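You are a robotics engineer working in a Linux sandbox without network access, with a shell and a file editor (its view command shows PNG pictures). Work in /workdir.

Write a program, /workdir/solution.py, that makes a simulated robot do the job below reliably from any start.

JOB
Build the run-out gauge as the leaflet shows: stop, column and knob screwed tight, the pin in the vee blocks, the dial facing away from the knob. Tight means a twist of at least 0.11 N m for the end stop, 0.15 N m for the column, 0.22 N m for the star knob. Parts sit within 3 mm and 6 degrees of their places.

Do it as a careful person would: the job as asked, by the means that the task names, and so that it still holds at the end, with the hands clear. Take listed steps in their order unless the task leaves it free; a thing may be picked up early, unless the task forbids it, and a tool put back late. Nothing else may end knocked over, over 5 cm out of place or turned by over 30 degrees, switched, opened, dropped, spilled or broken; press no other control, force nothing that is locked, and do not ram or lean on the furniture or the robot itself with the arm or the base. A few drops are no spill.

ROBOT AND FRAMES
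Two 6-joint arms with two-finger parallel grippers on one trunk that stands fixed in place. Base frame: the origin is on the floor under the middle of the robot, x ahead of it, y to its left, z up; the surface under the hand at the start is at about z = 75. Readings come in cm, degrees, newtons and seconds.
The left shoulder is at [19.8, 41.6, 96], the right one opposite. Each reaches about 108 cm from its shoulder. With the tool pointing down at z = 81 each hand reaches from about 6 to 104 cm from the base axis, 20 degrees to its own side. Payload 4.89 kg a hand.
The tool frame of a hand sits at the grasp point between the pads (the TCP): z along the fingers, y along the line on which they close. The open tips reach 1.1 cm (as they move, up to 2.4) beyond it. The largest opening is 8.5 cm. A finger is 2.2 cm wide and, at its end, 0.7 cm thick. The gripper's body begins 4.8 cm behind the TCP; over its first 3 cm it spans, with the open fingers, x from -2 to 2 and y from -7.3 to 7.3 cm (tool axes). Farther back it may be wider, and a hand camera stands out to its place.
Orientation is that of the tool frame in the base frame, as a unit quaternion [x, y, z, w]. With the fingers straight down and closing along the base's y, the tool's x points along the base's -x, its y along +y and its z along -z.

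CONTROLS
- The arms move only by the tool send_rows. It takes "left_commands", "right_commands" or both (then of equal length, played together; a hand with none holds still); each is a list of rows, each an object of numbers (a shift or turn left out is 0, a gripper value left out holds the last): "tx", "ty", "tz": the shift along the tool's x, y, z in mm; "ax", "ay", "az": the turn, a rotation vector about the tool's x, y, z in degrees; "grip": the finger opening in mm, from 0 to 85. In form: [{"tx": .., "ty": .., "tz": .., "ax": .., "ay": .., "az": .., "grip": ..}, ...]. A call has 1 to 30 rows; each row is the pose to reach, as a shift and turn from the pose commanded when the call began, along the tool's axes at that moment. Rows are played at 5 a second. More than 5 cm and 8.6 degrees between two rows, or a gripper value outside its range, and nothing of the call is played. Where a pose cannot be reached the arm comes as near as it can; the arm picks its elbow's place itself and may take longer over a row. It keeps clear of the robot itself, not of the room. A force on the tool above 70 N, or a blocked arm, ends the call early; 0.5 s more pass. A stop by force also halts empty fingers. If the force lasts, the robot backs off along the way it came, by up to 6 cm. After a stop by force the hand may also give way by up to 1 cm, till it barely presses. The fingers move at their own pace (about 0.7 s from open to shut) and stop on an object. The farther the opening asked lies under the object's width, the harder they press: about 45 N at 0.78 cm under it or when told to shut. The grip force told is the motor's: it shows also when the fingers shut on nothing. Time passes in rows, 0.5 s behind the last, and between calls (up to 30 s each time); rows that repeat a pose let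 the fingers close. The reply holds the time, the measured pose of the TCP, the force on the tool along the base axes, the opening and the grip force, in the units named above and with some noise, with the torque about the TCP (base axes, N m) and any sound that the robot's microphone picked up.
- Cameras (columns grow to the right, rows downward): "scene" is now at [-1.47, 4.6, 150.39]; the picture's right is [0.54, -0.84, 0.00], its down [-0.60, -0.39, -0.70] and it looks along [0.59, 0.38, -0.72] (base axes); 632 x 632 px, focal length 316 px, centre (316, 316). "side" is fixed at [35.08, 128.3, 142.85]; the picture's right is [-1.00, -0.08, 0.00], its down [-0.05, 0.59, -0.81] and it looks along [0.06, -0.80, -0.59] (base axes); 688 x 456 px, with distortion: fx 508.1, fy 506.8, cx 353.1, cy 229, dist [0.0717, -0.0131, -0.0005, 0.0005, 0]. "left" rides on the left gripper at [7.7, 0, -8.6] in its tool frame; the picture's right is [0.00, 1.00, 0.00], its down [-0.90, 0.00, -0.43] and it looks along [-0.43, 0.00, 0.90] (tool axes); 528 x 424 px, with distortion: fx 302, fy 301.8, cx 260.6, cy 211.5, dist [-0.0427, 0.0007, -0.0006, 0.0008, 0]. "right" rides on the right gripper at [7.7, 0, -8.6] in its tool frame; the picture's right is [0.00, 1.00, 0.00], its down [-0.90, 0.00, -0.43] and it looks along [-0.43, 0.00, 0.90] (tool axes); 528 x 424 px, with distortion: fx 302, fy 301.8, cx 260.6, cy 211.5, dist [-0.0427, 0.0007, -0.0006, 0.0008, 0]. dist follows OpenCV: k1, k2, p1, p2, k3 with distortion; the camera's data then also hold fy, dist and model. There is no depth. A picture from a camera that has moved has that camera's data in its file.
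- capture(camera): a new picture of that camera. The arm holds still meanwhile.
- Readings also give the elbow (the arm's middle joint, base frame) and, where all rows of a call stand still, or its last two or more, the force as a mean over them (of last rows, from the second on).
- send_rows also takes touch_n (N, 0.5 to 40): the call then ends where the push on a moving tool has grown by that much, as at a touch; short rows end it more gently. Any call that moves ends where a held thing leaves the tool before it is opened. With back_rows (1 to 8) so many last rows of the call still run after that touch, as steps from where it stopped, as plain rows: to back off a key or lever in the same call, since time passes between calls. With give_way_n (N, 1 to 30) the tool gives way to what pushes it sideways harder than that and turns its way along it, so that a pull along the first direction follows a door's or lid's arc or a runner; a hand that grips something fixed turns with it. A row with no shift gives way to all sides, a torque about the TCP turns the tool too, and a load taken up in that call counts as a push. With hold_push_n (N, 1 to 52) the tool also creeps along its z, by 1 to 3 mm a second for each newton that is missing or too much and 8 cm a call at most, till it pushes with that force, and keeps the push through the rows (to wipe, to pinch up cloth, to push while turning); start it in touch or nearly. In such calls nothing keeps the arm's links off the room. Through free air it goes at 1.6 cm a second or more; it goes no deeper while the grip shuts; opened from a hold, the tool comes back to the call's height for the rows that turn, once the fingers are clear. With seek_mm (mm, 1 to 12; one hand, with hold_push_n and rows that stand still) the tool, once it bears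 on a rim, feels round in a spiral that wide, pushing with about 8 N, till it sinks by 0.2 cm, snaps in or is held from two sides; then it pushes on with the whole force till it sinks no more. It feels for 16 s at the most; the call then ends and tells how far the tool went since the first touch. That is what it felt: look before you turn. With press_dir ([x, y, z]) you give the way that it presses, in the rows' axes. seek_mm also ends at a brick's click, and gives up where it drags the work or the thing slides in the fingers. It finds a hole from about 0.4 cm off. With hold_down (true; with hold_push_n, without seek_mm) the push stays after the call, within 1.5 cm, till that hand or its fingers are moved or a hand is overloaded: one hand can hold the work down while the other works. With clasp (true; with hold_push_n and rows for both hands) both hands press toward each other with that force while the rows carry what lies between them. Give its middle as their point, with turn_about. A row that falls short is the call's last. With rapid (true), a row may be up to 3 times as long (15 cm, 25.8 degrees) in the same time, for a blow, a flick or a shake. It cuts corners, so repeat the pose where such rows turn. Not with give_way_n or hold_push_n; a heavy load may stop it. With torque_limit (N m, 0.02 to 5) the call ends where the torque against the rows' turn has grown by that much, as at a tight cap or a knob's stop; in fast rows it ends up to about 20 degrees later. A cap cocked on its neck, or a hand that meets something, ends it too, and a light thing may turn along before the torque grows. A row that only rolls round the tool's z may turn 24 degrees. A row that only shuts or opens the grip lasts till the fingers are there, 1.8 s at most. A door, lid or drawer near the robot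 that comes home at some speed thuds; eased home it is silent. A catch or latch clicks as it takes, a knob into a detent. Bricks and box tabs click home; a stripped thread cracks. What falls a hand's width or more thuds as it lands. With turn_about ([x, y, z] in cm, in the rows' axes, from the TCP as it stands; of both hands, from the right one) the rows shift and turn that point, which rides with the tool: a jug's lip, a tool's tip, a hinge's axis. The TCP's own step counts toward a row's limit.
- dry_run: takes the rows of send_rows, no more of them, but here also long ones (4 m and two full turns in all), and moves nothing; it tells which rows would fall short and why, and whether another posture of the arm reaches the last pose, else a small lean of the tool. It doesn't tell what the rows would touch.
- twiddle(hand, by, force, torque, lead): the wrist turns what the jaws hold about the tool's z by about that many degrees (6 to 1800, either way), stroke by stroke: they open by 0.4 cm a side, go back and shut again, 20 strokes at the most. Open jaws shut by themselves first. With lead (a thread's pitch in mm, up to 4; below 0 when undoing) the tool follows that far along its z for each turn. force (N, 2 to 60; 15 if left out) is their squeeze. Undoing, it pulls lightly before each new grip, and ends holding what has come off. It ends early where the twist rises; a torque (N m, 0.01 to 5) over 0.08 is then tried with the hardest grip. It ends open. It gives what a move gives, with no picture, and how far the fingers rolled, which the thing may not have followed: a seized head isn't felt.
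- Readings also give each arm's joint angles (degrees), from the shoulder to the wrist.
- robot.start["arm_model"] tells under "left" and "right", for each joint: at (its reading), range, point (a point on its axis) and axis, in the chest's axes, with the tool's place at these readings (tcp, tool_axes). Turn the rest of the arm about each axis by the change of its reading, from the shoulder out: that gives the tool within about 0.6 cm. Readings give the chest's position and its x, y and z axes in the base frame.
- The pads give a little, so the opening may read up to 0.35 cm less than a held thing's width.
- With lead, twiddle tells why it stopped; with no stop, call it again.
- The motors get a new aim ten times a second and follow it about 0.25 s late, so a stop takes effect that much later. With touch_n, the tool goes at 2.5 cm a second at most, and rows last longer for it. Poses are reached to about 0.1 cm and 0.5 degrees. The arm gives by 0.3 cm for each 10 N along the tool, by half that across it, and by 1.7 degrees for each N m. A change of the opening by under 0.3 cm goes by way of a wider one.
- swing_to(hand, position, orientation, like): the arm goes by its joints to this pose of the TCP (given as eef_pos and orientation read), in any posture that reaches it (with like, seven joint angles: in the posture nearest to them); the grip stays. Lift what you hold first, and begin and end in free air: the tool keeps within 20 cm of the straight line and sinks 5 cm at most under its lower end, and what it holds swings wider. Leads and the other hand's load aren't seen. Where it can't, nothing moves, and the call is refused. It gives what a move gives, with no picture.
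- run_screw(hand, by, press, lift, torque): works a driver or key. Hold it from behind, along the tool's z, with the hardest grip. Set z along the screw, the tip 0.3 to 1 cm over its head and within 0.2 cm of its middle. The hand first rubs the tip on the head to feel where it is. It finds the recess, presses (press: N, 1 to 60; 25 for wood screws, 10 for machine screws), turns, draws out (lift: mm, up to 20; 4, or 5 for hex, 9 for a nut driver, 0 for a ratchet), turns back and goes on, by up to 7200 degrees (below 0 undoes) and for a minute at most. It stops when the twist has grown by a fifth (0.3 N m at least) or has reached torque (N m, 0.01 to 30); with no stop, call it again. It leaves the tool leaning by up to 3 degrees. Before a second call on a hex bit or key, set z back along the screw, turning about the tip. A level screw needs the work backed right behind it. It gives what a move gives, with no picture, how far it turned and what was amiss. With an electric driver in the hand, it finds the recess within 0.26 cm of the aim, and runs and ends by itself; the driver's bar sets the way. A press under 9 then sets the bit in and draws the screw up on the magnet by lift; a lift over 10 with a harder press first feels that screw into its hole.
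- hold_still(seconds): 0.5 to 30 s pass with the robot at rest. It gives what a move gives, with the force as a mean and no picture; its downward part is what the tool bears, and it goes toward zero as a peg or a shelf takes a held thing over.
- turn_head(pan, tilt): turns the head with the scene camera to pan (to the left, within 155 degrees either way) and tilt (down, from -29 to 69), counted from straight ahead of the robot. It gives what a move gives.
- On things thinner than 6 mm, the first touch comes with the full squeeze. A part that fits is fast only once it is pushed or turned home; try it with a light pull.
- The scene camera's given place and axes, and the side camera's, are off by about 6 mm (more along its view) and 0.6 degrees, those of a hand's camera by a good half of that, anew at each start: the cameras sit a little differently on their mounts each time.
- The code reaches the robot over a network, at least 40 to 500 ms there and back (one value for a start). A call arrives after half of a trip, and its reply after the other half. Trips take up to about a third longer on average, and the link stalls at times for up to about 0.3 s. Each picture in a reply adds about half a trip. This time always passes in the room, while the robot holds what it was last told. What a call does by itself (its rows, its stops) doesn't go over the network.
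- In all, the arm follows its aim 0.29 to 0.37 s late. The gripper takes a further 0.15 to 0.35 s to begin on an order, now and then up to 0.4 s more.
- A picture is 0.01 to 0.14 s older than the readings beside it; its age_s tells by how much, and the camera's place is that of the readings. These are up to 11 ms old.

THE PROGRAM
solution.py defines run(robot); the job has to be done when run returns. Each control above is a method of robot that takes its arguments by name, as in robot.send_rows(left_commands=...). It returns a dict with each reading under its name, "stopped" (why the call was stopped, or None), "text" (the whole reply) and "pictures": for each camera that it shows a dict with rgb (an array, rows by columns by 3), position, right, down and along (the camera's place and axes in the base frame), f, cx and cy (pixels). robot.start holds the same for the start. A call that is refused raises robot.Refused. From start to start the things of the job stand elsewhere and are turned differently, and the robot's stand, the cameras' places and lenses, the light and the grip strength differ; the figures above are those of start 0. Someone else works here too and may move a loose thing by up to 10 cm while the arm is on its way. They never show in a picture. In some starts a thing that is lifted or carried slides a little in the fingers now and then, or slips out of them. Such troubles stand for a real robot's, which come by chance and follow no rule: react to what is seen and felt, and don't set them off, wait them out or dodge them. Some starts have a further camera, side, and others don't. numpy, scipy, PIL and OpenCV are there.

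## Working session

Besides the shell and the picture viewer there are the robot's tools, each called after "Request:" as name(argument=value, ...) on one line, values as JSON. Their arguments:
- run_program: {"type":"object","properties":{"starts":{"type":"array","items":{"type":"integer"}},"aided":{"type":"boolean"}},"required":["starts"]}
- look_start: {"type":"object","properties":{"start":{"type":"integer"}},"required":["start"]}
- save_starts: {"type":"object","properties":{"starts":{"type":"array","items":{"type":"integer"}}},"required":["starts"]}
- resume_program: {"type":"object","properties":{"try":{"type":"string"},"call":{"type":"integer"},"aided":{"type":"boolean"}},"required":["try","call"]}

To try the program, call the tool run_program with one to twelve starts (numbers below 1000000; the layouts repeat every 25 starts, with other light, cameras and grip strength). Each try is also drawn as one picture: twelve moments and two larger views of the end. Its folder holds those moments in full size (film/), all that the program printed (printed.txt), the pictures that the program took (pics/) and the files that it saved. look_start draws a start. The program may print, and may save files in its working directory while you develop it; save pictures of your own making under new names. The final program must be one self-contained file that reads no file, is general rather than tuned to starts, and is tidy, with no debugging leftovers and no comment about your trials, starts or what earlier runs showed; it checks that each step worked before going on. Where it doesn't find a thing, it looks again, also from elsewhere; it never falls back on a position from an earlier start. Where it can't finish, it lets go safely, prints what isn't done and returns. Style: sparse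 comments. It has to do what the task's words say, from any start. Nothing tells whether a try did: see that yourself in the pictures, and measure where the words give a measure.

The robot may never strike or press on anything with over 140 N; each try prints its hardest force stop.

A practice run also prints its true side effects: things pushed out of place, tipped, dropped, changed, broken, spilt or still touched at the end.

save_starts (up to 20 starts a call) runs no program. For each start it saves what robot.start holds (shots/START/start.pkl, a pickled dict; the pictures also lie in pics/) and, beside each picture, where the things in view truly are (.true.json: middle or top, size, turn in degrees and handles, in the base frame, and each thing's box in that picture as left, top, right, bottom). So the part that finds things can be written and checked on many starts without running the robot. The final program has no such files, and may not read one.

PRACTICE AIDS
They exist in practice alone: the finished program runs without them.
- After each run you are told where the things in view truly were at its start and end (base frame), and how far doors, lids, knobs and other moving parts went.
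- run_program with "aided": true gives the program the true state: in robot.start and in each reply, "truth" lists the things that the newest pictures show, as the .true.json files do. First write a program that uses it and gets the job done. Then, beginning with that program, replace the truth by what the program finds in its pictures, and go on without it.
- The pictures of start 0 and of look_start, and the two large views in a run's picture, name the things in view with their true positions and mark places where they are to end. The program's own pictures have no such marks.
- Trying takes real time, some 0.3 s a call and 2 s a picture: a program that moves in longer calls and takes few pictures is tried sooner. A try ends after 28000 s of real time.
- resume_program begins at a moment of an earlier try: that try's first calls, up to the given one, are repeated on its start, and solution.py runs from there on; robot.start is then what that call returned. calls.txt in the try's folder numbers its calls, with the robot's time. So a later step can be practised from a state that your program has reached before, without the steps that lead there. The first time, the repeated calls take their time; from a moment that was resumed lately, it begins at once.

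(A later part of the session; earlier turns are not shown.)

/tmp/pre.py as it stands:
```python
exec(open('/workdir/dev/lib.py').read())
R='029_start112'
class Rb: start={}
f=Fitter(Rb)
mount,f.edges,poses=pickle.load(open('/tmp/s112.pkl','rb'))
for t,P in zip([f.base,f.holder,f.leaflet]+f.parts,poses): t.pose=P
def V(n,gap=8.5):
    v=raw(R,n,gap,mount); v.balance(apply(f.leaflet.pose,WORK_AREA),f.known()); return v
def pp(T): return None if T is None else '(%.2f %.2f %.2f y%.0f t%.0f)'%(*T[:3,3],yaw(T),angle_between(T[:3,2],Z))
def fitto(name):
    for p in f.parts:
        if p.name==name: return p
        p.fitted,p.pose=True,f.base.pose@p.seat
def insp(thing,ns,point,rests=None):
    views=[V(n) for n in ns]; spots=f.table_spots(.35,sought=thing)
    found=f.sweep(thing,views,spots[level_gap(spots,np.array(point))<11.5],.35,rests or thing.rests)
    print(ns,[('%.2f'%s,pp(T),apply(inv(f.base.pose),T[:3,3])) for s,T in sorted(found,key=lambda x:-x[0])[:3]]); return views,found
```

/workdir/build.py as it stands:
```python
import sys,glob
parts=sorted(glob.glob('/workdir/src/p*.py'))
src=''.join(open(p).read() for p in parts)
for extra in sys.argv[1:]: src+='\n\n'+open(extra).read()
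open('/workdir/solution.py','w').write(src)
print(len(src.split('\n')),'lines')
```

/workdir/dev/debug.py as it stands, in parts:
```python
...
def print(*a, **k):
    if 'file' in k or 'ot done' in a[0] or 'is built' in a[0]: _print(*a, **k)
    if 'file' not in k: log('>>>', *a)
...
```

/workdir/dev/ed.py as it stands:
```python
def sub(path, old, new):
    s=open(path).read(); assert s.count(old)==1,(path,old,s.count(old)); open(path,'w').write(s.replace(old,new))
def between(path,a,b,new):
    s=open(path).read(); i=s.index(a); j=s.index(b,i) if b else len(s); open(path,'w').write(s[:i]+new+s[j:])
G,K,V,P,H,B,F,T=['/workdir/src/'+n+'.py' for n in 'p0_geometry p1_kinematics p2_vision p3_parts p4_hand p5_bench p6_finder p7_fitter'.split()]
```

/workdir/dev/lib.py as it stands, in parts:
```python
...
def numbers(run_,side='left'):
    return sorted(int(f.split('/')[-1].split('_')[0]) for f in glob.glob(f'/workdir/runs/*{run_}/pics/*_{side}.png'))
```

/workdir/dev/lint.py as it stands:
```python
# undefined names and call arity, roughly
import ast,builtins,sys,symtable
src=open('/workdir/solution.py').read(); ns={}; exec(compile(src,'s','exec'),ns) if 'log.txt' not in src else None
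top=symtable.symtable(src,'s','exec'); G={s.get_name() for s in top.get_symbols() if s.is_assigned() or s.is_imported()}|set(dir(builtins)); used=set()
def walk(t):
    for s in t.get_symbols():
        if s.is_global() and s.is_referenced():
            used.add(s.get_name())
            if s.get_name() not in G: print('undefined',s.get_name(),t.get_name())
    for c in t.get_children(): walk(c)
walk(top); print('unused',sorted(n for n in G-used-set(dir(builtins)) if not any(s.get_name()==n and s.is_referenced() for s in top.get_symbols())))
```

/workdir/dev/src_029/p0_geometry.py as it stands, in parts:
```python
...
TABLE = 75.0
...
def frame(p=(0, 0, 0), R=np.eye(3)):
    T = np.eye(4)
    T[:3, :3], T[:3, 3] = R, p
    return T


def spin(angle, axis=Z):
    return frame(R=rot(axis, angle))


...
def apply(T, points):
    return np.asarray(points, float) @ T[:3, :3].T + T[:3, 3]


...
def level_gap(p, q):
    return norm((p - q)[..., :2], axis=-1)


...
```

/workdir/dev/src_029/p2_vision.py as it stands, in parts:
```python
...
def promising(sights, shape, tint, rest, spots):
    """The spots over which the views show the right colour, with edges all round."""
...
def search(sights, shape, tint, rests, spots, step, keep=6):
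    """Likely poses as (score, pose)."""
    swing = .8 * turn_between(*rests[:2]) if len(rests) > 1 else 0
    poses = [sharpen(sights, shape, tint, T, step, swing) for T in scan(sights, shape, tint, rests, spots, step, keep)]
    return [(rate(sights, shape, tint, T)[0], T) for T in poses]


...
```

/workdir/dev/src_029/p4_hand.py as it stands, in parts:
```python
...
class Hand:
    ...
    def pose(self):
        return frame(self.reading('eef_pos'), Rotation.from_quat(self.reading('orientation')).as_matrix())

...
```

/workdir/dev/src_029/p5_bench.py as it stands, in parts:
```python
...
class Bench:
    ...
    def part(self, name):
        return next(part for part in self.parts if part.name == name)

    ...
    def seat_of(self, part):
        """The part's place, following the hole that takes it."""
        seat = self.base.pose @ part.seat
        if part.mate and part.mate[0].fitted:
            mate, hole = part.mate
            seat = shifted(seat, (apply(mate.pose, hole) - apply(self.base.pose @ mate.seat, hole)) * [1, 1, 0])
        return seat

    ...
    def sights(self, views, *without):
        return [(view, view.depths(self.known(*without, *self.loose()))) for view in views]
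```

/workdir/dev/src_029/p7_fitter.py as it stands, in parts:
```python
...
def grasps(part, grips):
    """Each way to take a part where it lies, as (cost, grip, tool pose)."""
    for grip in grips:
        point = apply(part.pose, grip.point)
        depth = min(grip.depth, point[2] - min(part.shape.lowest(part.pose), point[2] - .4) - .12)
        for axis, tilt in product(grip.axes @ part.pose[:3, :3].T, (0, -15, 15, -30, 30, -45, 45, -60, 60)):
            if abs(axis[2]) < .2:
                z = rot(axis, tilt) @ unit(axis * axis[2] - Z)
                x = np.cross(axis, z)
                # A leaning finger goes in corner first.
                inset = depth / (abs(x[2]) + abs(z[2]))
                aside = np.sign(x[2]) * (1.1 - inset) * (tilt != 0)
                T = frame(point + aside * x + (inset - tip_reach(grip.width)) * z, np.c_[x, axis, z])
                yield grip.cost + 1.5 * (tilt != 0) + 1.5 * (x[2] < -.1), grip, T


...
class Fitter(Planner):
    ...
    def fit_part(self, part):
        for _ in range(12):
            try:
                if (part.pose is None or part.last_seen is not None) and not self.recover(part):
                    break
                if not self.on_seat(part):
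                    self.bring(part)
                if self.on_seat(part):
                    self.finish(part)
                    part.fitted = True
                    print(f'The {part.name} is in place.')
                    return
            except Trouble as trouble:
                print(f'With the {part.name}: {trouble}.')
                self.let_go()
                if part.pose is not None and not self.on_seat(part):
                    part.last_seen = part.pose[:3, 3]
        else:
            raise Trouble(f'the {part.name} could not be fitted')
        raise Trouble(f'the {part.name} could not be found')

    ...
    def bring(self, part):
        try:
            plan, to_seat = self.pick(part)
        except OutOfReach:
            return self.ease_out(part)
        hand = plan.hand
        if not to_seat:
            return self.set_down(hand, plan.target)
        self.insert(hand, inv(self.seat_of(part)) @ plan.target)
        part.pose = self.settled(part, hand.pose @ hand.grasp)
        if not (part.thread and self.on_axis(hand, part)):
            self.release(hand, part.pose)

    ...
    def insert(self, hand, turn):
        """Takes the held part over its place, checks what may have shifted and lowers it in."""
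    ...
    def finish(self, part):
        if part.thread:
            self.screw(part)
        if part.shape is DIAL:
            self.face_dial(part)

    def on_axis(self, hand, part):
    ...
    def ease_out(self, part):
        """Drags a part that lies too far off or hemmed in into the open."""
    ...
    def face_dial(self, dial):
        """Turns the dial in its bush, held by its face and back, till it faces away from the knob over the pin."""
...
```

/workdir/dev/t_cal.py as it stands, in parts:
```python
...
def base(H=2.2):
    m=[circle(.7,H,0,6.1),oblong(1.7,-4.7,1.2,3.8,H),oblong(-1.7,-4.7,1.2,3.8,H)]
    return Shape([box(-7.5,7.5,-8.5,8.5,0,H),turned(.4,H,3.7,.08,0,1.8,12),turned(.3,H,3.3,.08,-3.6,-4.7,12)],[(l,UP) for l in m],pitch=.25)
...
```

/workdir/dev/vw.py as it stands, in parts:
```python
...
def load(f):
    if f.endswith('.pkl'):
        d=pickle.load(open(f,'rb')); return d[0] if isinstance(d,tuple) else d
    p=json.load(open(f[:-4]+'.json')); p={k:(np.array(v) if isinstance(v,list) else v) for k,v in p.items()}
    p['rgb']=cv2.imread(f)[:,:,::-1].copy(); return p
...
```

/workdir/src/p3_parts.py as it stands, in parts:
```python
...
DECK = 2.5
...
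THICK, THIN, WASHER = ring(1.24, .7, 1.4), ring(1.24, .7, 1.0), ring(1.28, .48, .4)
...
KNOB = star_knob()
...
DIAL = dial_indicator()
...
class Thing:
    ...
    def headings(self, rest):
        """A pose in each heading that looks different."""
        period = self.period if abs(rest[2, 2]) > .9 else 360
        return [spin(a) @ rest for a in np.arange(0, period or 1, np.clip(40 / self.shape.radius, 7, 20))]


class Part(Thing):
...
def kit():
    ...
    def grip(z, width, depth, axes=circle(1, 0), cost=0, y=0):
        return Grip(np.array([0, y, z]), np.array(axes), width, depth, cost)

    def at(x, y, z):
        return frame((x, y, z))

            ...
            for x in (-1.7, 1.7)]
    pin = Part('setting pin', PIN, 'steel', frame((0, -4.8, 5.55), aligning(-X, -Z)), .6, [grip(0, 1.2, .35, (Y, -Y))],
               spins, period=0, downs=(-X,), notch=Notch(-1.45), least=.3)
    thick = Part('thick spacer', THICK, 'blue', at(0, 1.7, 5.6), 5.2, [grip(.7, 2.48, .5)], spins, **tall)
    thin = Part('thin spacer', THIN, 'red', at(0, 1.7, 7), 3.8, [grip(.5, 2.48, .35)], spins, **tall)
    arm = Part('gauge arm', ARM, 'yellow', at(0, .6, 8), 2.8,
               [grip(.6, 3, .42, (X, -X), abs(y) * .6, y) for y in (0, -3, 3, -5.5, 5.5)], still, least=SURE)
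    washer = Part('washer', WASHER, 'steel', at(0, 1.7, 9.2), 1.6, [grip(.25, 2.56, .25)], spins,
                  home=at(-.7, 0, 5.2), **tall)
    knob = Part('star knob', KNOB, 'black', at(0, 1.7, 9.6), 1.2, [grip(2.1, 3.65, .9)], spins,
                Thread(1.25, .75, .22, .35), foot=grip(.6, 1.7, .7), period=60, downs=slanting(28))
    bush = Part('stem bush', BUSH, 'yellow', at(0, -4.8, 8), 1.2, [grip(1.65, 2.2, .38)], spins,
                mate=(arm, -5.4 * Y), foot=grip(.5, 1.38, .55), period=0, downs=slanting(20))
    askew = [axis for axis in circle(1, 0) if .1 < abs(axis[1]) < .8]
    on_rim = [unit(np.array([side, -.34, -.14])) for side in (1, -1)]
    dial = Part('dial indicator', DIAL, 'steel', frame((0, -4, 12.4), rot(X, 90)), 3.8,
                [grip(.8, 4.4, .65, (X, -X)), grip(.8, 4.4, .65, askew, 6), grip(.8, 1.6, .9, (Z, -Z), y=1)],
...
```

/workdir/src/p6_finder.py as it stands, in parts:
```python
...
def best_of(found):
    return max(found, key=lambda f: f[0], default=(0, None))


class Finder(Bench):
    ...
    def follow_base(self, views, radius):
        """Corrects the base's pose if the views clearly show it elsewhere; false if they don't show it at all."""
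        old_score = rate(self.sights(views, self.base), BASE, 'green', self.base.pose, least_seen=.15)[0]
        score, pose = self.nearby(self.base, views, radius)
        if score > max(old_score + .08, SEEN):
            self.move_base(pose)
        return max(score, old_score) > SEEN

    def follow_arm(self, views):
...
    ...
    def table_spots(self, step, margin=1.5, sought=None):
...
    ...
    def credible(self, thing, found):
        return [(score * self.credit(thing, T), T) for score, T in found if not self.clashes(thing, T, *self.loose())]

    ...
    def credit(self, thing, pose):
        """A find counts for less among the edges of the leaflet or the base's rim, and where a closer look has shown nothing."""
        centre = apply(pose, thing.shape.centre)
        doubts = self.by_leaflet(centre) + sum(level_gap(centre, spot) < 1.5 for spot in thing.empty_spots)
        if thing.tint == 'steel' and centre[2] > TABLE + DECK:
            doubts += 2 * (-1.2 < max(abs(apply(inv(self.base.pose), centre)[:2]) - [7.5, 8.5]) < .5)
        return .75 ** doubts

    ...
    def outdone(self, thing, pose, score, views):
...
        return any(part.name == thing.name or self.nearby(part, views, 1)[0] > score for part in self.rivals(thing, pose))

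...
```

```bash
cd /workdir && python3 - <<'E'
import sys; sys.path.insert(0,'dev')
from ed import *
sub(T,"yield grip.cost + 1.5 * (tilt != 0) + 1.5 * (x[2] < -.1), grip, T","yield grip.cost + (4.5 if depth < .3 else 1.5) * (tilt != 0) + 1.5 * (x[2] < -.1), grip, T")
sub(T,"""        except OutOfReach:
            return self.ease_out(part)""","""        except OutOfReach:
            part.empty_spots.append(apply(part.pose, part.shape.centre))
            return self.ease_out(part)""")
sub(T,"""        if part.shape is DIAL:
            self.face_dial(part)
""","""        if part.shape is KNOB:
            arm = self.part('gauge arm')
            arm.pose = self.seat_of(arm)
        if part.shape is DIAL:
            self.face_dial(part)
""")
E
cat > /tmp/f.py <<'E'
exec(open('/tmp/pre.py').read())
w=fitto('washer'); w.pose=None; w.last_seen=np.array([53,39,88]); A=f.part('gauge arm')
views=[V(n) for n in (615,618)]; f.follow_base(views,4); f.follow_arm(views)
N=[n for n in numbers(R) if 656<=n<=1060]
k=int(sys.argv[1])
for a,b in list(zip(N,N[1:]))[k::4]:
    views=[V(a),V(b)]
    pts=[v.eye+v.pose[:3,2]*(v.eye[2]-77)/-v.pose[2,2] for v in views]
    if level_gap(*pts)>6: continue
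    spots=f.table_spots(.35,sought=w); spots=spots[level_gap(spots,pts[0])<11.5]; S=f.sights(views,w); out=[]
    for rest in w.rests:
        near=promising(S,WASHER,'steel',rest,spots)
        found=f.credible(w,search(S,WASHER,'steel',w.headings(rest),near,.35,keep=4))
        s,T=best_of((s,T) for s,T in found if not f.outdone(w,T,s,views))
        out.append('%.2f %s'%(s,'' if T is None else apply(inv(f.base.pose),T[:3,3]).round(1)))
    print(a,b,out)
E
(python3 /tmp/f.py 0 > /tmp/f0.txt; python3 /tmp/f.py 2 >> /tmp/f0.txt) & (python3 /tmp/f.py 1 > /tmp/f1.txt; python3 /tmp/f.py 3 >> /tmp/f1.txt); wait; cat /tmp/f0.txt /tmp/f1.txt | sort -n; grep -n capture runs/029_start112/calls.txt | awk '{print $1}' | cut -d: -f1 > /tmp/caps; ls runs/029_start112/pics/*.png | sed 's/.*\///' | sort -n | grep -v '^000' | paste - /tmp/caps | grep -E '^(603|615|640|650)_'
```

```text
659 662 ['0.07 [5.9 7.7 2.5]', '0.38 [-2.2  5.7  3.8]']
668 671 ['0.07 [-6.2 -7.6  2.5]', '0.26 [-11.  -18.2   1.3]']
671 675 ['0.08 [-6.2 -7.7  2.5]', '0.00 ']
675 678 ['0.08 [-6.3 -7.7  2.5]', '0.00 ']
678 681 ['0.04 [-7.  -7.   2.5]', '0.00 ']
681 684 ['0.06 [-7.1 -7.2  2.5]', '0.00 ']
690 693 ['0.00 ', '0.00 ']
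696 699 ['0.16 [-6.2  7.2  2.5]', '0.44 [0.5 4.9 3.8]']
702 705 ['0.07 [-2.   5.   2.5]', '0.12 [-2.1  5.   3.8]']
705 708 ['0.04 [-6.5  7.2  2.5]', '0.35 [-1.8  5.7  3.8]']
708 711 ['0.07 [5.9 7.8 2.5]', '0.37 [-2.2  5.7  3.8]']
711 714 ['0.09 [-6.1  8.1  2.5]', '0.42 [0.6 4.9 3.8]']
717 720 ['0.00 ', '0.18 [-21.5   1.3   1.3]']
724 727 ['0.07 [5.9 7.7 2.5]', '0.33 [-1.8  5.7  3.8]']
730 733 ['0.00 ', '0.00 ']
739 742 ['0.13 [-6.2 -7.2  2.5]', '0.18 [-14.7 -13.6   1.3]']
742 745 ['0.06 [-6.6 -7.2  2.5]', '0.20 [-14.7 -13.6   1.3]']
745 748 ['0.07 [-6.3 -7.7  2.5]', '0.00 ']
748 751 ['0.00 ', '0.00 ']
751 754 ['0.08 [-6.2 -7.9  2.5]', '0.00 ']
763 766 ['0.15 [-6.2  7.2  2.5]', '0.36 [-2.2  5.7  3.8]']
779 782 ['0.13 [20.3 -1.7  0.3]', '0.16 [20.3 -1.4  1.6]']
785 788 ['0.00 ', '0.20 [ -6.5 -32.1   1.6]']
791 794 ['0.15 [5.  7.1 2.5]', '0.43 [-2.2  5.7  3.8]']
806 809 ['0.15 [ -6.4 -32.6   0.3]', '0.27 [ -7.1 -32.4   1.6]']
815 818 ['0.04 [-22.   -3.6   0. ]', '0.00 ']
855 858 ['0.07 [19.6 -2.1  0.3]', '0.34 [0.3 0.3 3.8]']
862 866 ['0.06 [ 32.8 -12.9   0.3]', '0.13 [ 28.7 -18.7   1.3]']
876 879 ['0.06 [-6.3 -7.1  2.5]', '0.08 [ 3.3 -8.1  3.8]']
895 898 ['0.04 [ -6.6 -32.9   0. ]', '0.17 [-10.2 -19.3   1.3]']
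904 907 ['0.00 ', '0.00 ']
910 913 ['0.10 [-6.2 -7.1  2.5]', '0.12 [ 1.5 -2.7 10. ]']
922 926 ['0.06 [  6.9 -43.6   0.3]', '0.10 [ 10.6 -39.7   1.6]']
940 943 ['0.07 [5.9 7.8 2.5]', '0.37 [-1.8  5.7  3.8]']
943 946 ['0.08 [-6.1  8.1  2.5]', '0.37 [-1.8  5.7  3.8]']
949 952 ['0.05 [-7.  -8.   2.5]', '0.19 [-14.7 -13.6   1.3]']
955 958 ['0.00 ', '0.00 ']
961 964 ['0.00 ', '0.20 [-20.7  -0.4   1.3]']
970 973 ['0.07 [5.9 7.7 2.5]', '0.37 [-1.8  5.7  3.8]']
977 980 ['0.06 [-6.2 -7.8  2.5]', '0.00 ']
983 986 ['0.13 [-6.3 -7.   2.5]', '0.24 [ 1.  -2.6  3.8]']
989 992 ['0.09 [-1.6  7.   2.5]', '0.37 [-1.8  5.7  3.8]']
998 1001 ['0.07 [5.9 7.7 2.5]', '0.37 [-1.8  5.7  3.8]']
1004 1007 ['0.12 [-6.2 -7.3  2.5]', '0.00 ']
1007 1010 ['0.00 ', '0.00 ']
1010 1013 ['0.06 [-6.2 -7.8  2.5]', '0.18 [-12.8 -12.6   1.3]']
1019 1022 ['0.07 [-7.1 -7.2  2.5]', '0.22 [-14.7 -13.5   1.3]']
1028 1031 ['0.00 ', '0.00 ']
1034 1038 ['0.00 ', '0.17 [-11.1 -16.2   1.3]']
1044 1047 ['0.06 [-6.3 -7.   2.5]', '0.32 [ 0.8 -3.   3.8]']
1050 1053 ['0.12 [-1.9  5.1  2.5]', '0.34 [-1.8  5.7  3.8]']
603_left.png	553
615_left.png	565
640_left.png	589
650_left.png	599
```

```bash
cd /workdir && grep -h "nearby washer r 1.2" runs/02*/log.txt runs/01[5-9]*/log.txt | awk '{print $9}' | sort -n | tr '\n' ' '; python3 - <<'E'
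import sys; sys.path.insert(0,'dev')
from ed import *
sub(F,"""        \"\"\"A find counts for less among the edges of the leaflet or the base's rim, and where a closer look has shown nothing.\"\"\"""",
"""        \"\"\"A find counts for less where stray edges abound, where it has few edges, and where nothing came of it before.\"\"\"""")
sub(F,"""        if thing.tint == 'steel' and centre[2] > TABLE + DECK:""","""        doubts += thing.shape is WASHER and pose[2, 2] < .5
        if thing.tint == 'steel' and centre[2] > TABLE + DECK:""")
sub(T,"""        for _ in range(12):
            try:""","""        for _ in range(16):
            try:""")
E
cat > dev/exp112.py <<'E'
# dev only: go on from the washer's fall
def _survey(self):
    mount, self.edges, poses = pickle.load(open('/workdir/dev/s112.pkl', 'rb'))
    for t, P in zip([self.base, self.holder, self.leaflet] + self.parts, poses): t.pose = P
    self.patch = Delaunay([P[:2, 3] for P in poses if P is not None])
    self.base.pose = frame((50.14, 42.18, 75)) @ spin(38.3)
    for p in self.parts[:9]: p.fitted, p.pose = True, self.base.pose @ p.seat
    h = self.hands[0]; h.mount, h.calibrated = mount, True; self.hands[1].parked = True
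    part = self.part('washer'); part.pose, part.last_seen = None, np.array([52, 38.5, 88])
Fitter.survey = _survey
E
cp /tmp/s112.pkl dev/; python3 build.py dev/debug.py dev/exp112.py; python3 dev/lint.py
```

```text
0.03 0.03 0.23 0.54 0.54 0.55 0.57 0.57 0.57 0.58 0.58 0.58 0.58 0.59 0.59 0.59 0.59 0.59 0.59 0.59 0.59 0.60 0.60 0.60 0.60 0.60 0.61 0.61 0.61 0.61 0.61 0.62 0.62 0.62 0.62 0.62 0.63 0.63 0.64 0.64 0.64 0.65 0.65 0.66 0.68 0.69 0.71 0.71 0.71 0.71 0.73 0.75 0.83 0.85 2236 lines
unused ['trunk']
```

Request:
resume_program(try="029_start112", call=562)

```text
start 112: the program ran to its end; ended at 1794 s after 128 calls; force stops 0; side effects: none; picture: runs/030_start112/film.png
truly, at the start (base frame, cm): gauge base middle [50.3, 42.3, 76.8], turned 40.0 degrees; vee block middle [38.7, 67.6, 77.1], turned -32.0 degrees; vee block middle [47.5, 76.7, 77.1], turned 26.0 degrees; setting pin middle [30.7, 66.4, 75.6], turned -12.0 degrees; guide rod middle [52.7, 12.7, 79.6], turned -88.0 degrees; thick spacer middle [35.9, 41.1, 75.7], turned 87.0 degrees; thin spacer middle [61.8, 2.8, 75.5], turned -180.0 degrees; gauge arm middle [60.0, 60.4, 75.6], turned -65.0 degrees; washer middle [52.9, 7.9, 80.4], turned -88.0 degrees; stem bush middle [59.4, 19.4, 76.0], turned 24.0 degrees; dial indicator middle [51.0, 21.6, 75.8], turned 63.0 degrees; end stop middle [36.0, 75.7, 77.1], turned -139.0 degrees; column middle [41.7, 20.8, 79.1], turned 86.0 degrees; star knob middle [32.2, 28.2, 76.3], turned 85.0 degrees; parts holder middle [52.9, 7.2, 77.6], turned -88.0 degrees; leaflet middle [74.7, 32.4, 88.3], turned -92.0 degrees
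truly, at the end (base frame, cm): gauge base middle [50.2, 42.2, 76.8], turned 38.0 degrees; vee block middle [54.5, 39.5, 78.4], turned -141.0 degrees; vee block middle [51.8, 37.4, 78.4], turned 39.0 degrees; setting pin middle [53.2, 38.5, 80.5], turned 129.0 degrees; guide rod middle [46.4, 46.9, 80.6], turned -40.0 degrees; thick spacer middle [49.1, 43.5, 81.3], turned 81.0 degrees; thin spacer middle [49.1, 43.5, 82.5], turned -127.0 degrees; gauge arm middle [49.8, 42.7, 83.6], turned 39.0 degrees; washer middle [49.1, 43.5, 84.4], turned -18.0 degrees; stem bush middle [53.2, 38.4, 84.0], turned 50.0 degrees; dial indicator middle [53.1, 38.4, 85.7], turned 38.0 degrees; end stop middle [50.4, 36.2, 79.6], turned -170.0 degrees; column middle [49.1, 43.5, 81.7], turned 114.0 degrees; star knob middle [49.1, 43.5, 85.9], turned 81.0 degrees
The gauge is built.
```

Request:
resume_program(try="029_start112", call=596)

```text
start 112: the program ran to its end; ended at 2575 s after 401 calls; force stops 3, the hardest at 98 N; side effects: none; picture: runs/031_start112/film.png
truly, at the start (base frame, cm): gauge base middle [50.3, 42.3, 76.8], turned 40.0 degrees; vee block middle [38.7, 67.6, 77.1], turned -32.0 degrees; vee block middle [47.5, 76.7, 77.1], turned 26.0 degrees; setting pin middle [30.7, 66.4, 75.6], turned -12.0 degrees; guide rod middle [52.7, 12.7, 79.6], turned -88.0 degrees; thick spacer middle [35.9, 41.1, 75.7], turned 87.0 degrees; thin spacer middle [61.8, 2.8, 75.5], turned -180.0 degrees; gauge arm middle [60.0, 60.4, 75.6], turned -65.0 degrees; washer middle [52.9, 7.9, 80.4], turned -88.0 degrees; stem bush middle [59.4, 19.4, 76.0], turned 24.0 degrees; dial indicator middle [51.0, 21.6, 75.8], turned 63.0 degrees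; end stop middle [36.0, 75.7, 77.1], turned -139.0 degrees; column middle [41.7, 20.8, 79.1], turned 86.0 degrees; star knob middle [32.2, 28.2, 76.3], turned 85.0 degrees; parts holder middle [52.9, 7.2, 77.6], turned -88.0 degrees; leaflet middle [74.7, 32.4, 88.3], turned -92.0 degrees
truly, at the end (base frame, cm): gauge base middle [50.2, 42.2, 76.8], turned 38.0 degrees; vee block middle [54.5, 39.4, 78.4], turned -142.0 degrees; vee block middle [51.8, 37.4, 78.4], turned 38.0 degrees; setting pin middle [53.4, 38.6, 80.6], turned 127.0 degrees; guide rod middle [46.4, 46.9, 80.5], turned -37.0 degrees; thick spacer middle [49.1, 43.5, 81.3], turned 80.0 degrees; thin spacer middle [49.1, 43.5, 82.4], turned -128.0 degrees; gauge arm middle [49.8, 42.7, 83.5], turned 40.0 degrees; washer middle [46.3, 45.1, 78.7], turned -48.0 degrees; stem bush middle [59.4, 19.4, 76.0], turned 24.0 degrees; dial indicator middle [51.0, 21.6, 75.8], turned 63.0 degrees; end stop middle [50.4, 36.2, 79.6], turned -170.0 degrees; column middle [49.1, 43.5, 81.7], turned 114.0 degrees; star knob middle [32.2, 28.2, 76.3], turned 85.0 degrees
Not done: washer, star knob, stem bush, dial indicator
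```

```bash
cd /workdir; grep -v "nearby\|  view\|sweep\|over_seat\|  base " runs/031_start112/log.txt | cut -c1-230 | head -70; tail -1 runs/031_start112/log.txt; tail -1 runs/030_start112/log.txt; grep ">>>" runs/030_start112/log.txt
```

```text
   0      0 ==== PART washer None seat (49.09 43.51 84.20 y38.3 t0.0) cpu 0
   6   1530   inspect washer [52.  38.5 88. ] True (45.23 45.50 78.78 y39.2 t90.0)
   6   1530   plan right grip 0 tilt 60 (43.92 44.43 80.67 y-140.8 t120.0) seat (49.09 43.51 84.20 y-51.7 t0.0)
  38   1591 CAL right 10 [ 0.14 -0.07 -0.54] [-0.07 -0.15  0.02] (50.09 42.13 75.00 y38.6 t0.0)
  41   1596   plan right grip 0 tilt 60 (43.35 44.19 80.67 y-144.6 t120.0) seat (49.03 43.46 84.20 y-51.4 t0.0)
  43   1601     send_rows {'touch_n': 8} |  | pos [43.04, 43.94, 80.95] F [0.0, 0.6, 0.0] M [-0.01, -0.01, 0.03] gap 3.9
  50   1611 >>> With the washer: the fingers shut on nothing.
  58   1637   inspect washer [44.72 45.17 78.78] True (45.95 45.69 78.53 y-92.9 t58.4)
  58   1637   stroke left tilt 60 (45.44 46.92 80.19 y-75.0 t120.0) -> (45.95 53.69 78.53 y-92.9 t58.4)
  61   1658   stroke left tilt 60 (45.35 47.51 80.19 y-75.0 t120.0) -> (45.87 54.22 78.53 y-113.2 t58.4)
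  63   1676     send_rows {'touch_n': 8} |  | pos [45.17, 47.98, 80.43] F [-0.1, 0.6, -0.7] M [0.0, -0.02, 0.04] gap 3.02
  68   1686     send_rows {'touch_n': 12} | row 3 (left): TOUCH | pos [45.88, 47.75, 80.25] F [2.0, -1.6, 0.2] M [-0.05, -0.06, 0.0] gap 1.56
  76   1700   inspect washer [45.87 54.22 78.53] False (45.87 54.22 78.53 y-113.2 t58.4)
  85   1716   inspect washer [49.   43.77 85.53] True (56.01 39.56 78.78 y-133.0 t90.0)
  85   1716   stroke left tilt 15 (56.03 39.74 80.78 y-165.0 t165.0) -> (60.01 46.49 78.78 y-133.0 t90.0)
  88   1741   stroke left tilt 15 (56.61 38.91 80.79 y-180.0 t165.0) -> (60.55 45.63 78.78 y-138.3 t90.0)
  90   1764     send_rows {'touch_n': 8} |  | pos [56.61, 38.88, 81.19] F [1.4, 0.1, -0.2] M [0.01, 0.0, -0.01] gap 3.38
  95   1770     send_rows {'touch_n': 12} | row 3 (left): TOUCH | pos [56.75, 38.74, 80.86] F [2.3, -3.6, -0.3] M [-0.06, -0.08, -0.21] gap 1.71
 103   1782   inspect washer [60.55 45.63 78.78] False (60.55 45.63 78.78 y-138.3 t90.0)
 112   1798   inspect washer [50.09 40.08 85.6 ] True (47.85 49.32 78.83 y125.8 t101.1)
 112   1798   plan left grip 0 tilt 30 (47.78 49.48 81.13 y-140.0 t149.7) STOPOVER (48.43 61.42 76.28 y60.0 t90.0)
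 115   1807   plan left grip 0 tilt 45 (47.65 52.40 80.99 y-51.3 t135.0) seat (49.03 43.46 84.20 y-51.4 t0.0)
 118   1812   plan left grip 0 tilt 45 (47.72 53.52 80.99 y-47.2 t135.0) seat (49.03 43.46 84.20 y-51.4 t0.0)
 120   1817     send_rows {'touch_n': 8} |  | pos [47.43, 53.79, 81.33] F [0.2, 0.5, -0.2] M [-0.03, 0.02, 0.0] gap 3.98
 126   1826 >>> With the washer: the fingers shut on nothing.
 132   1836   inspect washer [48.51 52.67 78.78] False (48.51 52.67 78.78 y-47.2 t90.0)
 135   1844   inspect washer [66.96 53.66 76.28] False (48.51 52.67 78.78 y-47.2 t90.0)
 141   1855   inspect washer [62.44 35.79 76.28] True (53.41 41.05 78.77 y-141.9 t87.7)
 141   1855   stroke left tilt 60 (53.83 42.85 80.34 y-105.0 t120.0) -> (57.41 47.98 78.77 y-141.9 t87.7)
 144   1877   stroke left tilt 60 (53.47 43.24 80.34 y-105.0 t120.0) -> (57.06 47.94 78.77 y-107.0 t87.7)
 146   1900     send_rows {'touch_n': 8} |  | pos [53.65, 43.63, 80.58] F [0.2, -0.1, 0.3] M [-0.01, -0.02, 0.01] gap 1.96
 151   1910     send_rows {'touch_n': 12} |  | pos [57.37, 50.08, 80.35] F [0.1, 0.4, -0.1] M [-0.04, 0.03, -0.01] gap 0.0
 159   1922   inspect washer [57.06 47.94 78.77] True (59.57 42.54 76.28 y-134.6 t90.0)
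 159   1922   stroke left tilt 30 (60.14 43.11 79.51 y-135.0 t150.0) -> (59.57 50.54 76.28 y-134.6 t90.0)
 162   1946   stroke left tilt 30 (60.79 41.89 79.51 y-135.0 t150.0) -> (60.58 49.67 76.28 y41.5 t90.0)
 164   1968     send_rows {'touch_n': 8} |  | pos [61.02, 42.11, 79.97] F [-0.6, -0.3, 0.3] M [-0.01, -0.02, -0.04] gap 2.73
 171   1977     send_rows {'touch_n': 12} | row 3 (left): TOUCH | pos [60.66, 42.35, 79.79] F [0.5, -0.6, 2.6] M [0.02, -0.02, -0.03] gap 0.05
 179   1989   inspect washer [60.58 49.67 76.28] True (67.93 53.75 76.60 y-0.8 t90.8)
 179   1989   plan left grip 0 tilt 45 (68.22 54.40 78.78 y-84.8 t134.6) STOPOVER (51.17 71.61 76.28 y-0.0 t90.0)
 182   1998   plan left grip 0 tilt 46 (67.96 54.72 78.78 y-89.3 t134.5) seat (49.03 43.46 84.20 y158.6 t0.0)
 184   2004     send_rows {'touch_n': 8} |  | pos [67.99, 55.08, 79.04] F [-0.7, -0.7, -0.7] M [-0.03, 0.01, 0.0] gap 3.95
 189   2012 >>> With the washer: the grasp failed.
 195   2021   inspect washer [67.52 53.62 76.6 ] True (67.73 53.69 76.55 y-3.7 t82.8)
 195   2021   plan left grip 0 tilt 45 (67.74 54.35 78.79 y-96.9 t135.0) STOPOVER (51.17 71.61 76.28 y0.0 t90.0)
 198   2030   stroke left tilt 45 (67.76 54.02 78.48 y-90.0 t135.0) -> (63.93 60.16 76.55 y-43.7 t82.8)
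 201   2045   stroke left tilt 45 (66.17 53.35 78.43 y-30.0 t135.0) -> (59.80 56.89 76.56 y171.3 t90.0)
 204   2062   stroke left tilt 45 (67.86 54.31 78.42 y-75.0 t135.0) -> (64.08 60.12 76.56 y-98.4 t90.0)
 207   2079   stroke left tilt 45 (65.79 52.63 78.42 y-15.0 t135.0) -> (59.57 56.39 76.56 y172.5 t90.0)
 210   2099 >>> With the washer: there is no room to work on it.
 217   2126   inspect washer [67.43 52.67 76.56] True (68.28 54.95 76.25 y-86.8 t48.6)
 217   2126   stroke left tilt 30 (68.46 55.17 78.43 y-105.0 t150.0) -> (61.35 58.95 76.25 y-86.8 t48.6)
 221   2146   stroke left tilt 30 (68.09 53.93 78.42 y-75.0 t150.0) -> (61.29 57.71 76.25 y-103.1 t48.6)
 224   2158   stroke left tilt 30 (68.09 53.93 78.42 y-75.0 t150.0) -> (61.29 57.71 76.25 y-103.1 t48.6)
 226   2170     send_rows {'touch_n': 8} |  | pos [68.04, 54.11, 78.75] F [0.0, -0.3, -1.1] M [0.02, -0.01, 0.01] gap 3.92
 233   2180     send_rows {'touch_n': 12} | row 12 (left): TOUCH | pos [64.68, 55.88, 78.79] F [-0.9, 0.8, 0.6] M [-0.2, 0.12, -0.25] gap 0.61
 241   2193   inspect washer [61.29 57.71 76.25] True (64.23 53.49 76.02 y-145.4 t58.5)
 241   2193   plan left grip 0 tilt 3 (64.42 53.64 78.27 y-168.9 t177.3) STOPOVER (53.53 63.72 76.28 y60.0 t90.0)
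 244   2198   plan left grip 0 tilt 60 (64.83 56.17 78.10 y-77.5 t120.0) STOPOVER (51.17 71.61 76.28 y90.0 t90.0)
 247   2204   plan left grip 0 tilt 30 (64.11 54.11 78.56 y-170.1 t150.0) seat (49.03 43.46 84.20 y-51.4 t0.0)
 250   2211   stroke left tilt 0 (63.82 54.52 78.02 y-165.0 t180.0) -> (57.69 58.92 76.21 y101.7 t90.0)
 253   2230   stroke left tilt 0 (64.31 54.70 78.02 y180.0 t180.0) -> (58.17 59.01 76.21 y102.9 t90.0)
 255   2251     send_rows {'touch_n': 8} | row 13 (left): TOUCH | pos [64.27, 54.72, 79.76] F [0.1, -0.5, 0.0] M [0.02, 0.02, -0.05] gap 2.12
 256   2252 >>> With the washer: the fingers met something.
 262   2260   inspect washer [65.1  55.01 76.21] False (65.10 55.01 76.21 y102.9 t90.0)
 269   2276     send_rows {} | row 14 (left): the force on the tool passed its limit at 82 N (the readings are from after the stop) | pos [77.05, 62.61, 97.79] F [1.3, 1.6, -1.6] M [-0.11, 0.02, -0.01] gap 8.47
 269   2276 >>> With the washer: stopped in row 14 (left hand): the force on the tool passed its limit at 82 N (the readings are from after the stop); the commanded pose is now the measured one.
 270   2278     send_rows {} | row 8 (left): the force on the tool passed its limit at 98 N (the readings are from after the stop) | pos [71.22, 59.06, 97.99] F [-0.1, 0.4, -0.5] M [-0.1, -0.06, 0.01] gap 8.47
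 270   2278 >>> With the washer: stopped in row 8 (left hand): the force on the tool passed its limit at 98 N (the readings are from after the stop); the commanded pose is now the measured one.
 271   2280     send_rows {} | row 3 (left): the force on the tool passed its limit at 70 N (the readings are from after the stop) | pos [69.6, 58.05, 95.63] F [-2.5, -0.3, 3.0] M [-0.17, -0.17, -0.12] gap 8.51
 271   2280 >>> With the washer: stopped in row 3 (left hand): the force on the tool passed its limit at 70 N (the readings are from after the stop); the commanded pose is now the measured one.
 401   2575 END cpu 404
 128   1794 END cpu 12
  25   1453 >>> The washer is in place.
  49   1658 >>> The star knob is in place.
  72   1696 >>> The stem bush is in place.
 115   1767 >>> The dial indicator is in place.
 128   1794 >>> The gauge is built.
```

```bash
cd /workdir && grep -h -B4 "inspect washer.*True" runs/0[12]*/log.txt runs/030*/log.txt | grep "sweep washer" | cut -c1-110 | head -30; echo; for f in runs/0[012]*/log.txt; do grep -B1 "'touch_n': 12" $f | grep -o "gap [0-9.]*" | tr '\n' ' ' | sed "s|^|$f |;s/$/\n/"; done | head -30; echo; grep -h "nearby washer" runs/028*/log.txt | cut -c1-150 | head -30
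```

```text
 382   1013   sweep washer [68, 69] ['0.77 (77.39 -8.64 77.50 y-1.3 t0.0)', '0.10 (75.77 -11.67 77.50 y-2.0 t0
 304    907   sweep washer [53, 54] ['0.72 (54.11 19.50 75.00 y0.1 t0.0)', '0.14 (60.30 29.59 75.00 y1.0 t0.0)
 425   1147   sweep washer [79, 80] ['0.63 (68.70 -13.59 77.50 y-0.7 t0.0)', '0.12 (74.26 -16.04 77.50 y-0.3 t
 357    822   sweep washer [60, 61] ['0.65 (47.73 18.58 75.00 y-1.0 t0.0)', '0.19 (57.40 22.12 75.00 y2.6 t0.0
 535   1336   sweep washer [113, 114] ['0.76 (63.99 -18.46 75.00 y0.4 t0.0)', '0.11 (69.72 -18.74 77.50 y-0.7 
 444    966   sweep washer [79, 80] ['0.71 (45.98 44.48 77.50 y-1.7 t0.0)', '0.11 (46.98 52.62 77.50 y1.1 t0.0
 461   1026   sweep washer [82, 83] ['0.68 (46.31 44.49 77.50 y0.8 t0.0)', '0.07 (46.89 52.71 77.50 y-0.5 t0.0
 477   1085   sweep washer [85, 86] ['0.73 (46.68 45.87 77.50 y-0.0 t0.0)', '0.13 (46.93 52.70 77.50 y-0.5 t0.
 493   1145   sweep washer [88, 89] ['0.74 (46.94 46.64 77.50 y-0.9 t0.0)', '0.13 (56.99 46.24 77.50 y-1.6 t0.
 509   1203   sweep washer [91, 92] ['0.77 (46.86 47.16 77.50 y-0.2 t0.0)', '0.06 (57.03 46.26 77.50 y0.3 t0.0
 526   1313   sweep washer [111, 112] ['0.28 (52.49 42.08 78.43 y49.2 t50.9)', '0.28 (52.49 42.07 78.44 y127.6
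 671   1648   sweep washer [159, 160] ['0.26 (51.55 42.72 78.45 y14.5 t51.0)', '0.25 (51.61 42.69 78.51 y-81.5
 758   1848   sweep washer [189] ['0.33 (54.05 16.53 79.68 y53.7 t5.9)', '0.33 (54.69 16.64 79.75 y-120.2 t7.1
 764   1861   sweep washer [190, 191] ['0.23 (64.48 14.22 76.23 y62.2 t47.2)', '0.17 (64.54 13.13 75.66 y-58.1
   6   1421   sweep washer [1, 2] ['0.61 (51.83 38.27 83.50 y-0.1 t0.0)', '0.10 (46.26 46.64 84.69 y1.0 t0.0)'

runs/020_start21/log.txt gap 5.31 gap 2.99 
runs/021_start19/log.txt gap 2.56 gap 0.04 
runs/021_start8/log.txt gap 6.19 gap 0.0 
runs/023_start33/log.txt gap 5.78 gap 0.0 
runs/025_start29/log.txt gap 2.02 gap 0.01 gap 6.31 gap 4.33 
runs/028_start81/log.txt gap 2.7 gap 0.02 gap 2.68 gap 1.17 
runs/028_start85/log.txt gap 3.92 gap 0.0 gap 3.94 gap 0.0 gap 3.96 gap 2.61 gap 3.97 gap 2.61 
runs/028_start87/log.txt gap 2.59 gap 0.02 

 518   1293   nearby washer r 1.2 score 0.57 0.57 (49.55 -29.72 80.20 y-125.6 t0.0) -> (48.73 -29.66 80.20 y-124.4 t0.0) 
 538   1340   nearby washer r 1.2 score 0.71 0.71 (63.99 -18.46 75.00 y0.4 t0.0) -> (64.01 -18.45 75.00 y0.8 t0.0) 
 422    930   nearby washer r 1.2 score 0.03 0.03 (54.59 13.02 80.20 y-81.9 t0.0) -> (54.84 13.14 80.20 y-82.8 t0.0) 
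 422    930   nearby washer r 2.495530779256132 score 0.06 0.06 (54.59 13.02 80.20 y-81.9 t0.0) -> (54.91 14.64 80.20 y-0.6 t0.0) 
 431    943   nearby washer r 1.2 score 0.54 0.54 (59.19 8.64 80.20 y-93.2 t0.0) -> (59.38 8.57 80.20 y-96.8 t0.0) 
 447    989   nearby washer r 1.2 score 0.71 0.71 (45.98 44.48 77.50 y-1.7 t0.0) -> (45.99 44.48 77.50 y-2.4 t0.0) 
 464   1048   nearby washer r 1.2 score 0.65 0.65 (46.31 44.49 77.50 y0.8 t0.0) -> (46.34 44.45 77.50 y-0.4 t0.0) 
 480   1108   nearby washer r 1.2 score 0.71 0.71 (46.68 45.87 77.50 y-0.0 t0.0) -> (46.66 45.87 77.50 y-0.6 t0.0) 
 496   1167   nearby washer r 1.2 score 0.69 0.69 (46.94 46.64 77.50 y-0.9 t0.0) -> (46.93 46.61 77.50 y0.6 t0.0) 
 513   1213   nearby washer r 1.2 score 0.83 0.83 (46.86 47.16 77.50 y-0.2 t0.0) -> (46.85 47.12 77.50 y-0.2 t0.0) 
 389    896   nearby washer r 1.2 score 0.60 0.60 (54.70 -31.00 80.20 y-128.9 t0.0) -> (54.73 -31.03 80.20 y-128.9 t0.0) 
 411    929   nearby washer r 1.2 score 0.62 0.62 (54.71 -31.01 80.20 y-129.1 t0.0) -> (54.68 -31.11 80.20 y-130.2 t0.0) 
 377    997   nearby washer r 1.2 score 0.60 0.60 (52.80 8.00 80.20 y-88.3 t0.0) -> (52.92 8.01 80.20 y-87.6 t0.0) 
 767   1885   nearby washer r 1.2 score 0.23 0.23 (64.48 14.22 76.23 y62.2 t47.2) -> (64.11 13.38 76.23 y38.0 t47.2) 
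 767   1885   nearby washer r 2.495530779256132 score 0.16 0.16 (64.48 14.22 76.23 y62.2 t47.2) -> (64.46 14.25 76.23 y56.8 t47.2) 
 432    936   nearby washer r 1.2 score 0.03 0.03 (49.48 -20.78 80.20 y-147.1 t0.0) -> (49.36 -20.62 80.20 y-147.3 t0.0) 
 432    936   nearby washer r 2.495530779256132 score 0.03 0.03 (49.48 -20.78 80.20 y-147.1 t0.0) -> (49.36 -20.62 80.20 y-147.3 t0.0) 
 444    963   nearby washer r 1.2 score 0.65 0.65 (53.34 -25.74 80.20 y-137.1 t0.0) -> (53.41 -25.77 80.20 y-138.0 t0.0) 
 382    901   nearby washer r 1.2 score 0.58 0.58 (50.51 11.88 80.20 y-106.5 t0.0) -> (50.60 11.84 80.20 y-108.7 t0.0) 
```

```bash
cd /workdir && python3 - <<'E'
import sys; sys.path.insert(0,'dev')
from ed import *
sub(P,"""                  home=at(-.7, 0, 5.2), **tall)""","""                  home=at(-.7, 0, 5.2), period=0, least=.35)""")
sub(F,"""        doubts += thing.shape is WASHER and pose[2, 2] < .5
""","")
sub(F,"""where stray edges abound, where it has few edges, and where nothing came of it before.""","""among the edges of the leaflet or the base's rim, and where nothing came of it before.""")
sub(T,"for _ in range(16):\n            try:","for _ in range(12):\n            try:")
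E
sed -i 's/^pickle.dump.*//' /tmp/a.py; python3 /tmp/a.py | tail -18; python3 /tmp/d.py | head -4; python3 build.py; python3 dev/lint.py; diff -r src dev/src_029; rm -rf dev/src_032; cp -r src dev/src_032
```

```text
[(14, np.float64(0.26), np.float64(1.0)), (18, np.float64(0.0), np.float64(0.16)), (21, np.float64(0.0), np.float64(0.0)), (25, np.float64(0.0), np.float64(0.0)), (28, np.float64(0.0), np.float64(0.0)), (32, np.float64(0.0), np.float64(0.0)), (43, np.float64(0.27), np.float64(1.0)), (47, np.float64(0.0), np.float64(0.0)), (51, np.float64(0.0), np.float64(0.0)), (54, np.float64(0.0), np.float64(0.0)), (58, np.float64(0.0), np.float64(0.0)), (62, np.float64(0.0), np.float64(0.0)), (65, np.float64(0.0), np.float64(0.0)), (69, np.float64(0.0), np.float64(0.0)), (73, np.float64(0.0), np.float64(0.0)), (76, np.float64(0.0), np.float64(0.05))]
 view 88
 view 91
 view 95
 view 107
end stop [35.97 75.66 75.  ]
column [41.67 20.82 75.  ]
guide rod [52.66 12.77 75.4 ]
vee block [47.48 76.71 75.  ]
vee block [38.68 67.62 75.  ]
setting pin [30.98 66.32 75.6 ]
thick spacer [35.88 41.11 75.  ]
thin spacer [61.8   2.87 75.  ]
gauge arm [59.95 60.35 75.  ]
washer [52.81  7.97 80.2 ]
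star knob [32.18 28.25 75.  ]
stem bush [59.4  19.39 75.  ]
dial indicator [49.5  22.41 75.  ]
base (50.14 42.18 75.00 y38 t0) arm (49.76 42.66 82.87 y39 t7) 0.62 0.25
(615, 618) [('0.63', '(51.84 38.25 83.50 y-1 t0)', array([-1.11, -4.13,  8.5 ])), ('0.11', '(46.26 46.66 84.73 y-1 t0)', array([-0.24,  5.92,  9.73])), ('0.10', '(49.58 32.96 77.50 y-0 t0)', array([-6.17, -6.87,  2.5 ]))]
base (50.14 42.18 75.00 y38 t0) arm (49.76 42.65 82.88 y39 t6) 0.67 0.34
(633, 636) [('0.66', '(51.83 38.26 83.53 y-1 t0)', array([-1.11, -4.12,  8.53])), ('0.11', '(46.24 46.66 84.71 y0 t0)', array([-0.26,  5.94,  9.71])), ('0.10', '(50.41 51.24 77.50 y1 t0)', array([5.85, 6.92, 2.5 ]))]
2130 lines
unused ['run', 'trunk']
diff -r src/p3_parts.py dev/src_029/p3_parts.py
139c139
<     tall, any_side = dict(period=0, downs=(-Z, -X)), (-Z, -X, Z)
---
>     flat, tall, any_side = dict(period=0), dict(period=0, downs=(-Z, -X)), (-Z, -X, Z)
157c157
<                   home=at(-.7, 0, 5.2), period=0, least=.35)
---
>                   home=at(-.7, 0, 5.2), **flat)
diff -r src/p6_finder.py dev/src_029/p6_finder.py
103,115d102
<     def follow_arm(self, views):
<         """Till it is clamped, the arm can swivel on the column and tip under what falls on it."""
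<         arm, spacer = self.part('gauge arm'), self.part('thin spacer')
<         if arm.fitted and not self.part('star knob').fitted:
<             seat, sights = self.seat_of(arm), self.sights(views, arm)
<             pivot = apply(self.seat_of(spacer), Z)
< 
<             def moved(x):
<                 return about(pivot, spin(x[0]) @ spin(x[1], seat[:3, 0])) @ seat
< 
<             fits = [fit(lambda x: [(*sight, ARM, moved(x + [0, tip])) for sight in sights], [2, 2]) + [0, tip] for tip in (0, 3, 6)]
<             arm.pose = max(map(moved, fits), key=lambda T: rate(sights, ARM, arm.tint, T)[0])
< 
144,148c131,132
<             if part and score > SEEN and not self.clashes(part, pose):
<                 if score > LIKELY:
<                     part.pose = pose
<                 else:
<                     self.inspect(part, apply(pose, part.shape.centre), part.rests[:1])
---
>             if part and score > LIKELY and not self.clashes(part, pose):
>                 part.pose = pose
162c146
<         """Grid points on the table and on what stands there. Only a part that has gone astray can be on the base or the arm."""
---
>         """Grid points on the table, lifted onto the base, the holder or the leaflet's foot, and more on top of the arm."""
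171,174c155,156
<         if sought in self.parts and sought.last_seen is None:
<             return spots[abs(spots[:, 2] - TABLE - DECK) > .1]
<         if sought in self.parts and sought is not arm and arm.pose is not None:
<             return np.r_[spots, apply(arm.pose, np.mgrid[-1.4:1.5:step, -6.9:7:step, 1.2:1.3].reshape(3, -1).T)]
---
>         if arm.pose is not None and sought in self.parts and sought is not arm:
>             spots = np.r_[spots, apply(arm.pose, np.mgrid[-1.4:1.5:step, -6.9:7:step, 1.2:1.3].reshape(3, -1).T)]
202c184
<         """A find counts for less among the edges of the leaflet or the base's rim, and where nothing came of it before."""
---
>         """A find counts for less among the edges of the leaflet or the base's rim, and where a closer look has shown nothing."""
275c257
<                 if not self.outdone(thing, pose, score, [view]) and (closer := self.inspect(thing, centre, rests)):
---
>                 if closer := self.inspect(thing, centre, rests):
303d284
<             self.follow_arm(views)
311,312c292,294
<             if not self.outdone(thing, pose, score, views):
<                 for part in self.rivals(thing, pose):
---
>             rivals = [] if large else [part for part in self.clashes(thing, pose) if part in self.loose()]
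>             if not any(part.name == thing.name or self.nearby(part, views, 1)[0] > score for part in rivals):
>                 for part in rivals:
318,324d299
<     def rivals(self, thing, pose):
<         return [part for part in self.clashes(thing, pose) if part in self.loose() and thing.shape.radius < 8]
< 
<     def outdone(self, thing, pose, score, views):
<         """Whether a part that is known to lie there explains the views better."""
<         return any(part.name == thing.name or self.nearby(part, views, 1)[0] > score for part in self.rivals(thing, pose))
< 
326c301
<         return thing in self.parts and thing.last_seen is not None and level_gap(point, self.seat_of(thing)[:3, 3]) < 4
---
>         return thing in self.parts and level_gap(point, self.seat_of(thing)[:3, 3]) < 4
diff -r src/p7_fitter.py dev/src_029/p7_fitter.py
22c22
<                 yield grip.cost + (4.5 if depth < .3 else 1.5) * (tilt != 0) + 1.5 * (x[2] < -.1), grip, T
---
>                 yield grip.cost + 1.5 * (tilt != 0) + 1.5 * (x[2] < -.1), grip, T
260d259
<             part.empty_spots.append(apply(part.pose, part.shape.centre))
472,474d470
<         if part.shape is KNOB:
<             arm = self.part('gauge arm')
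<             arm.pose = self.seat_of(arm)
```

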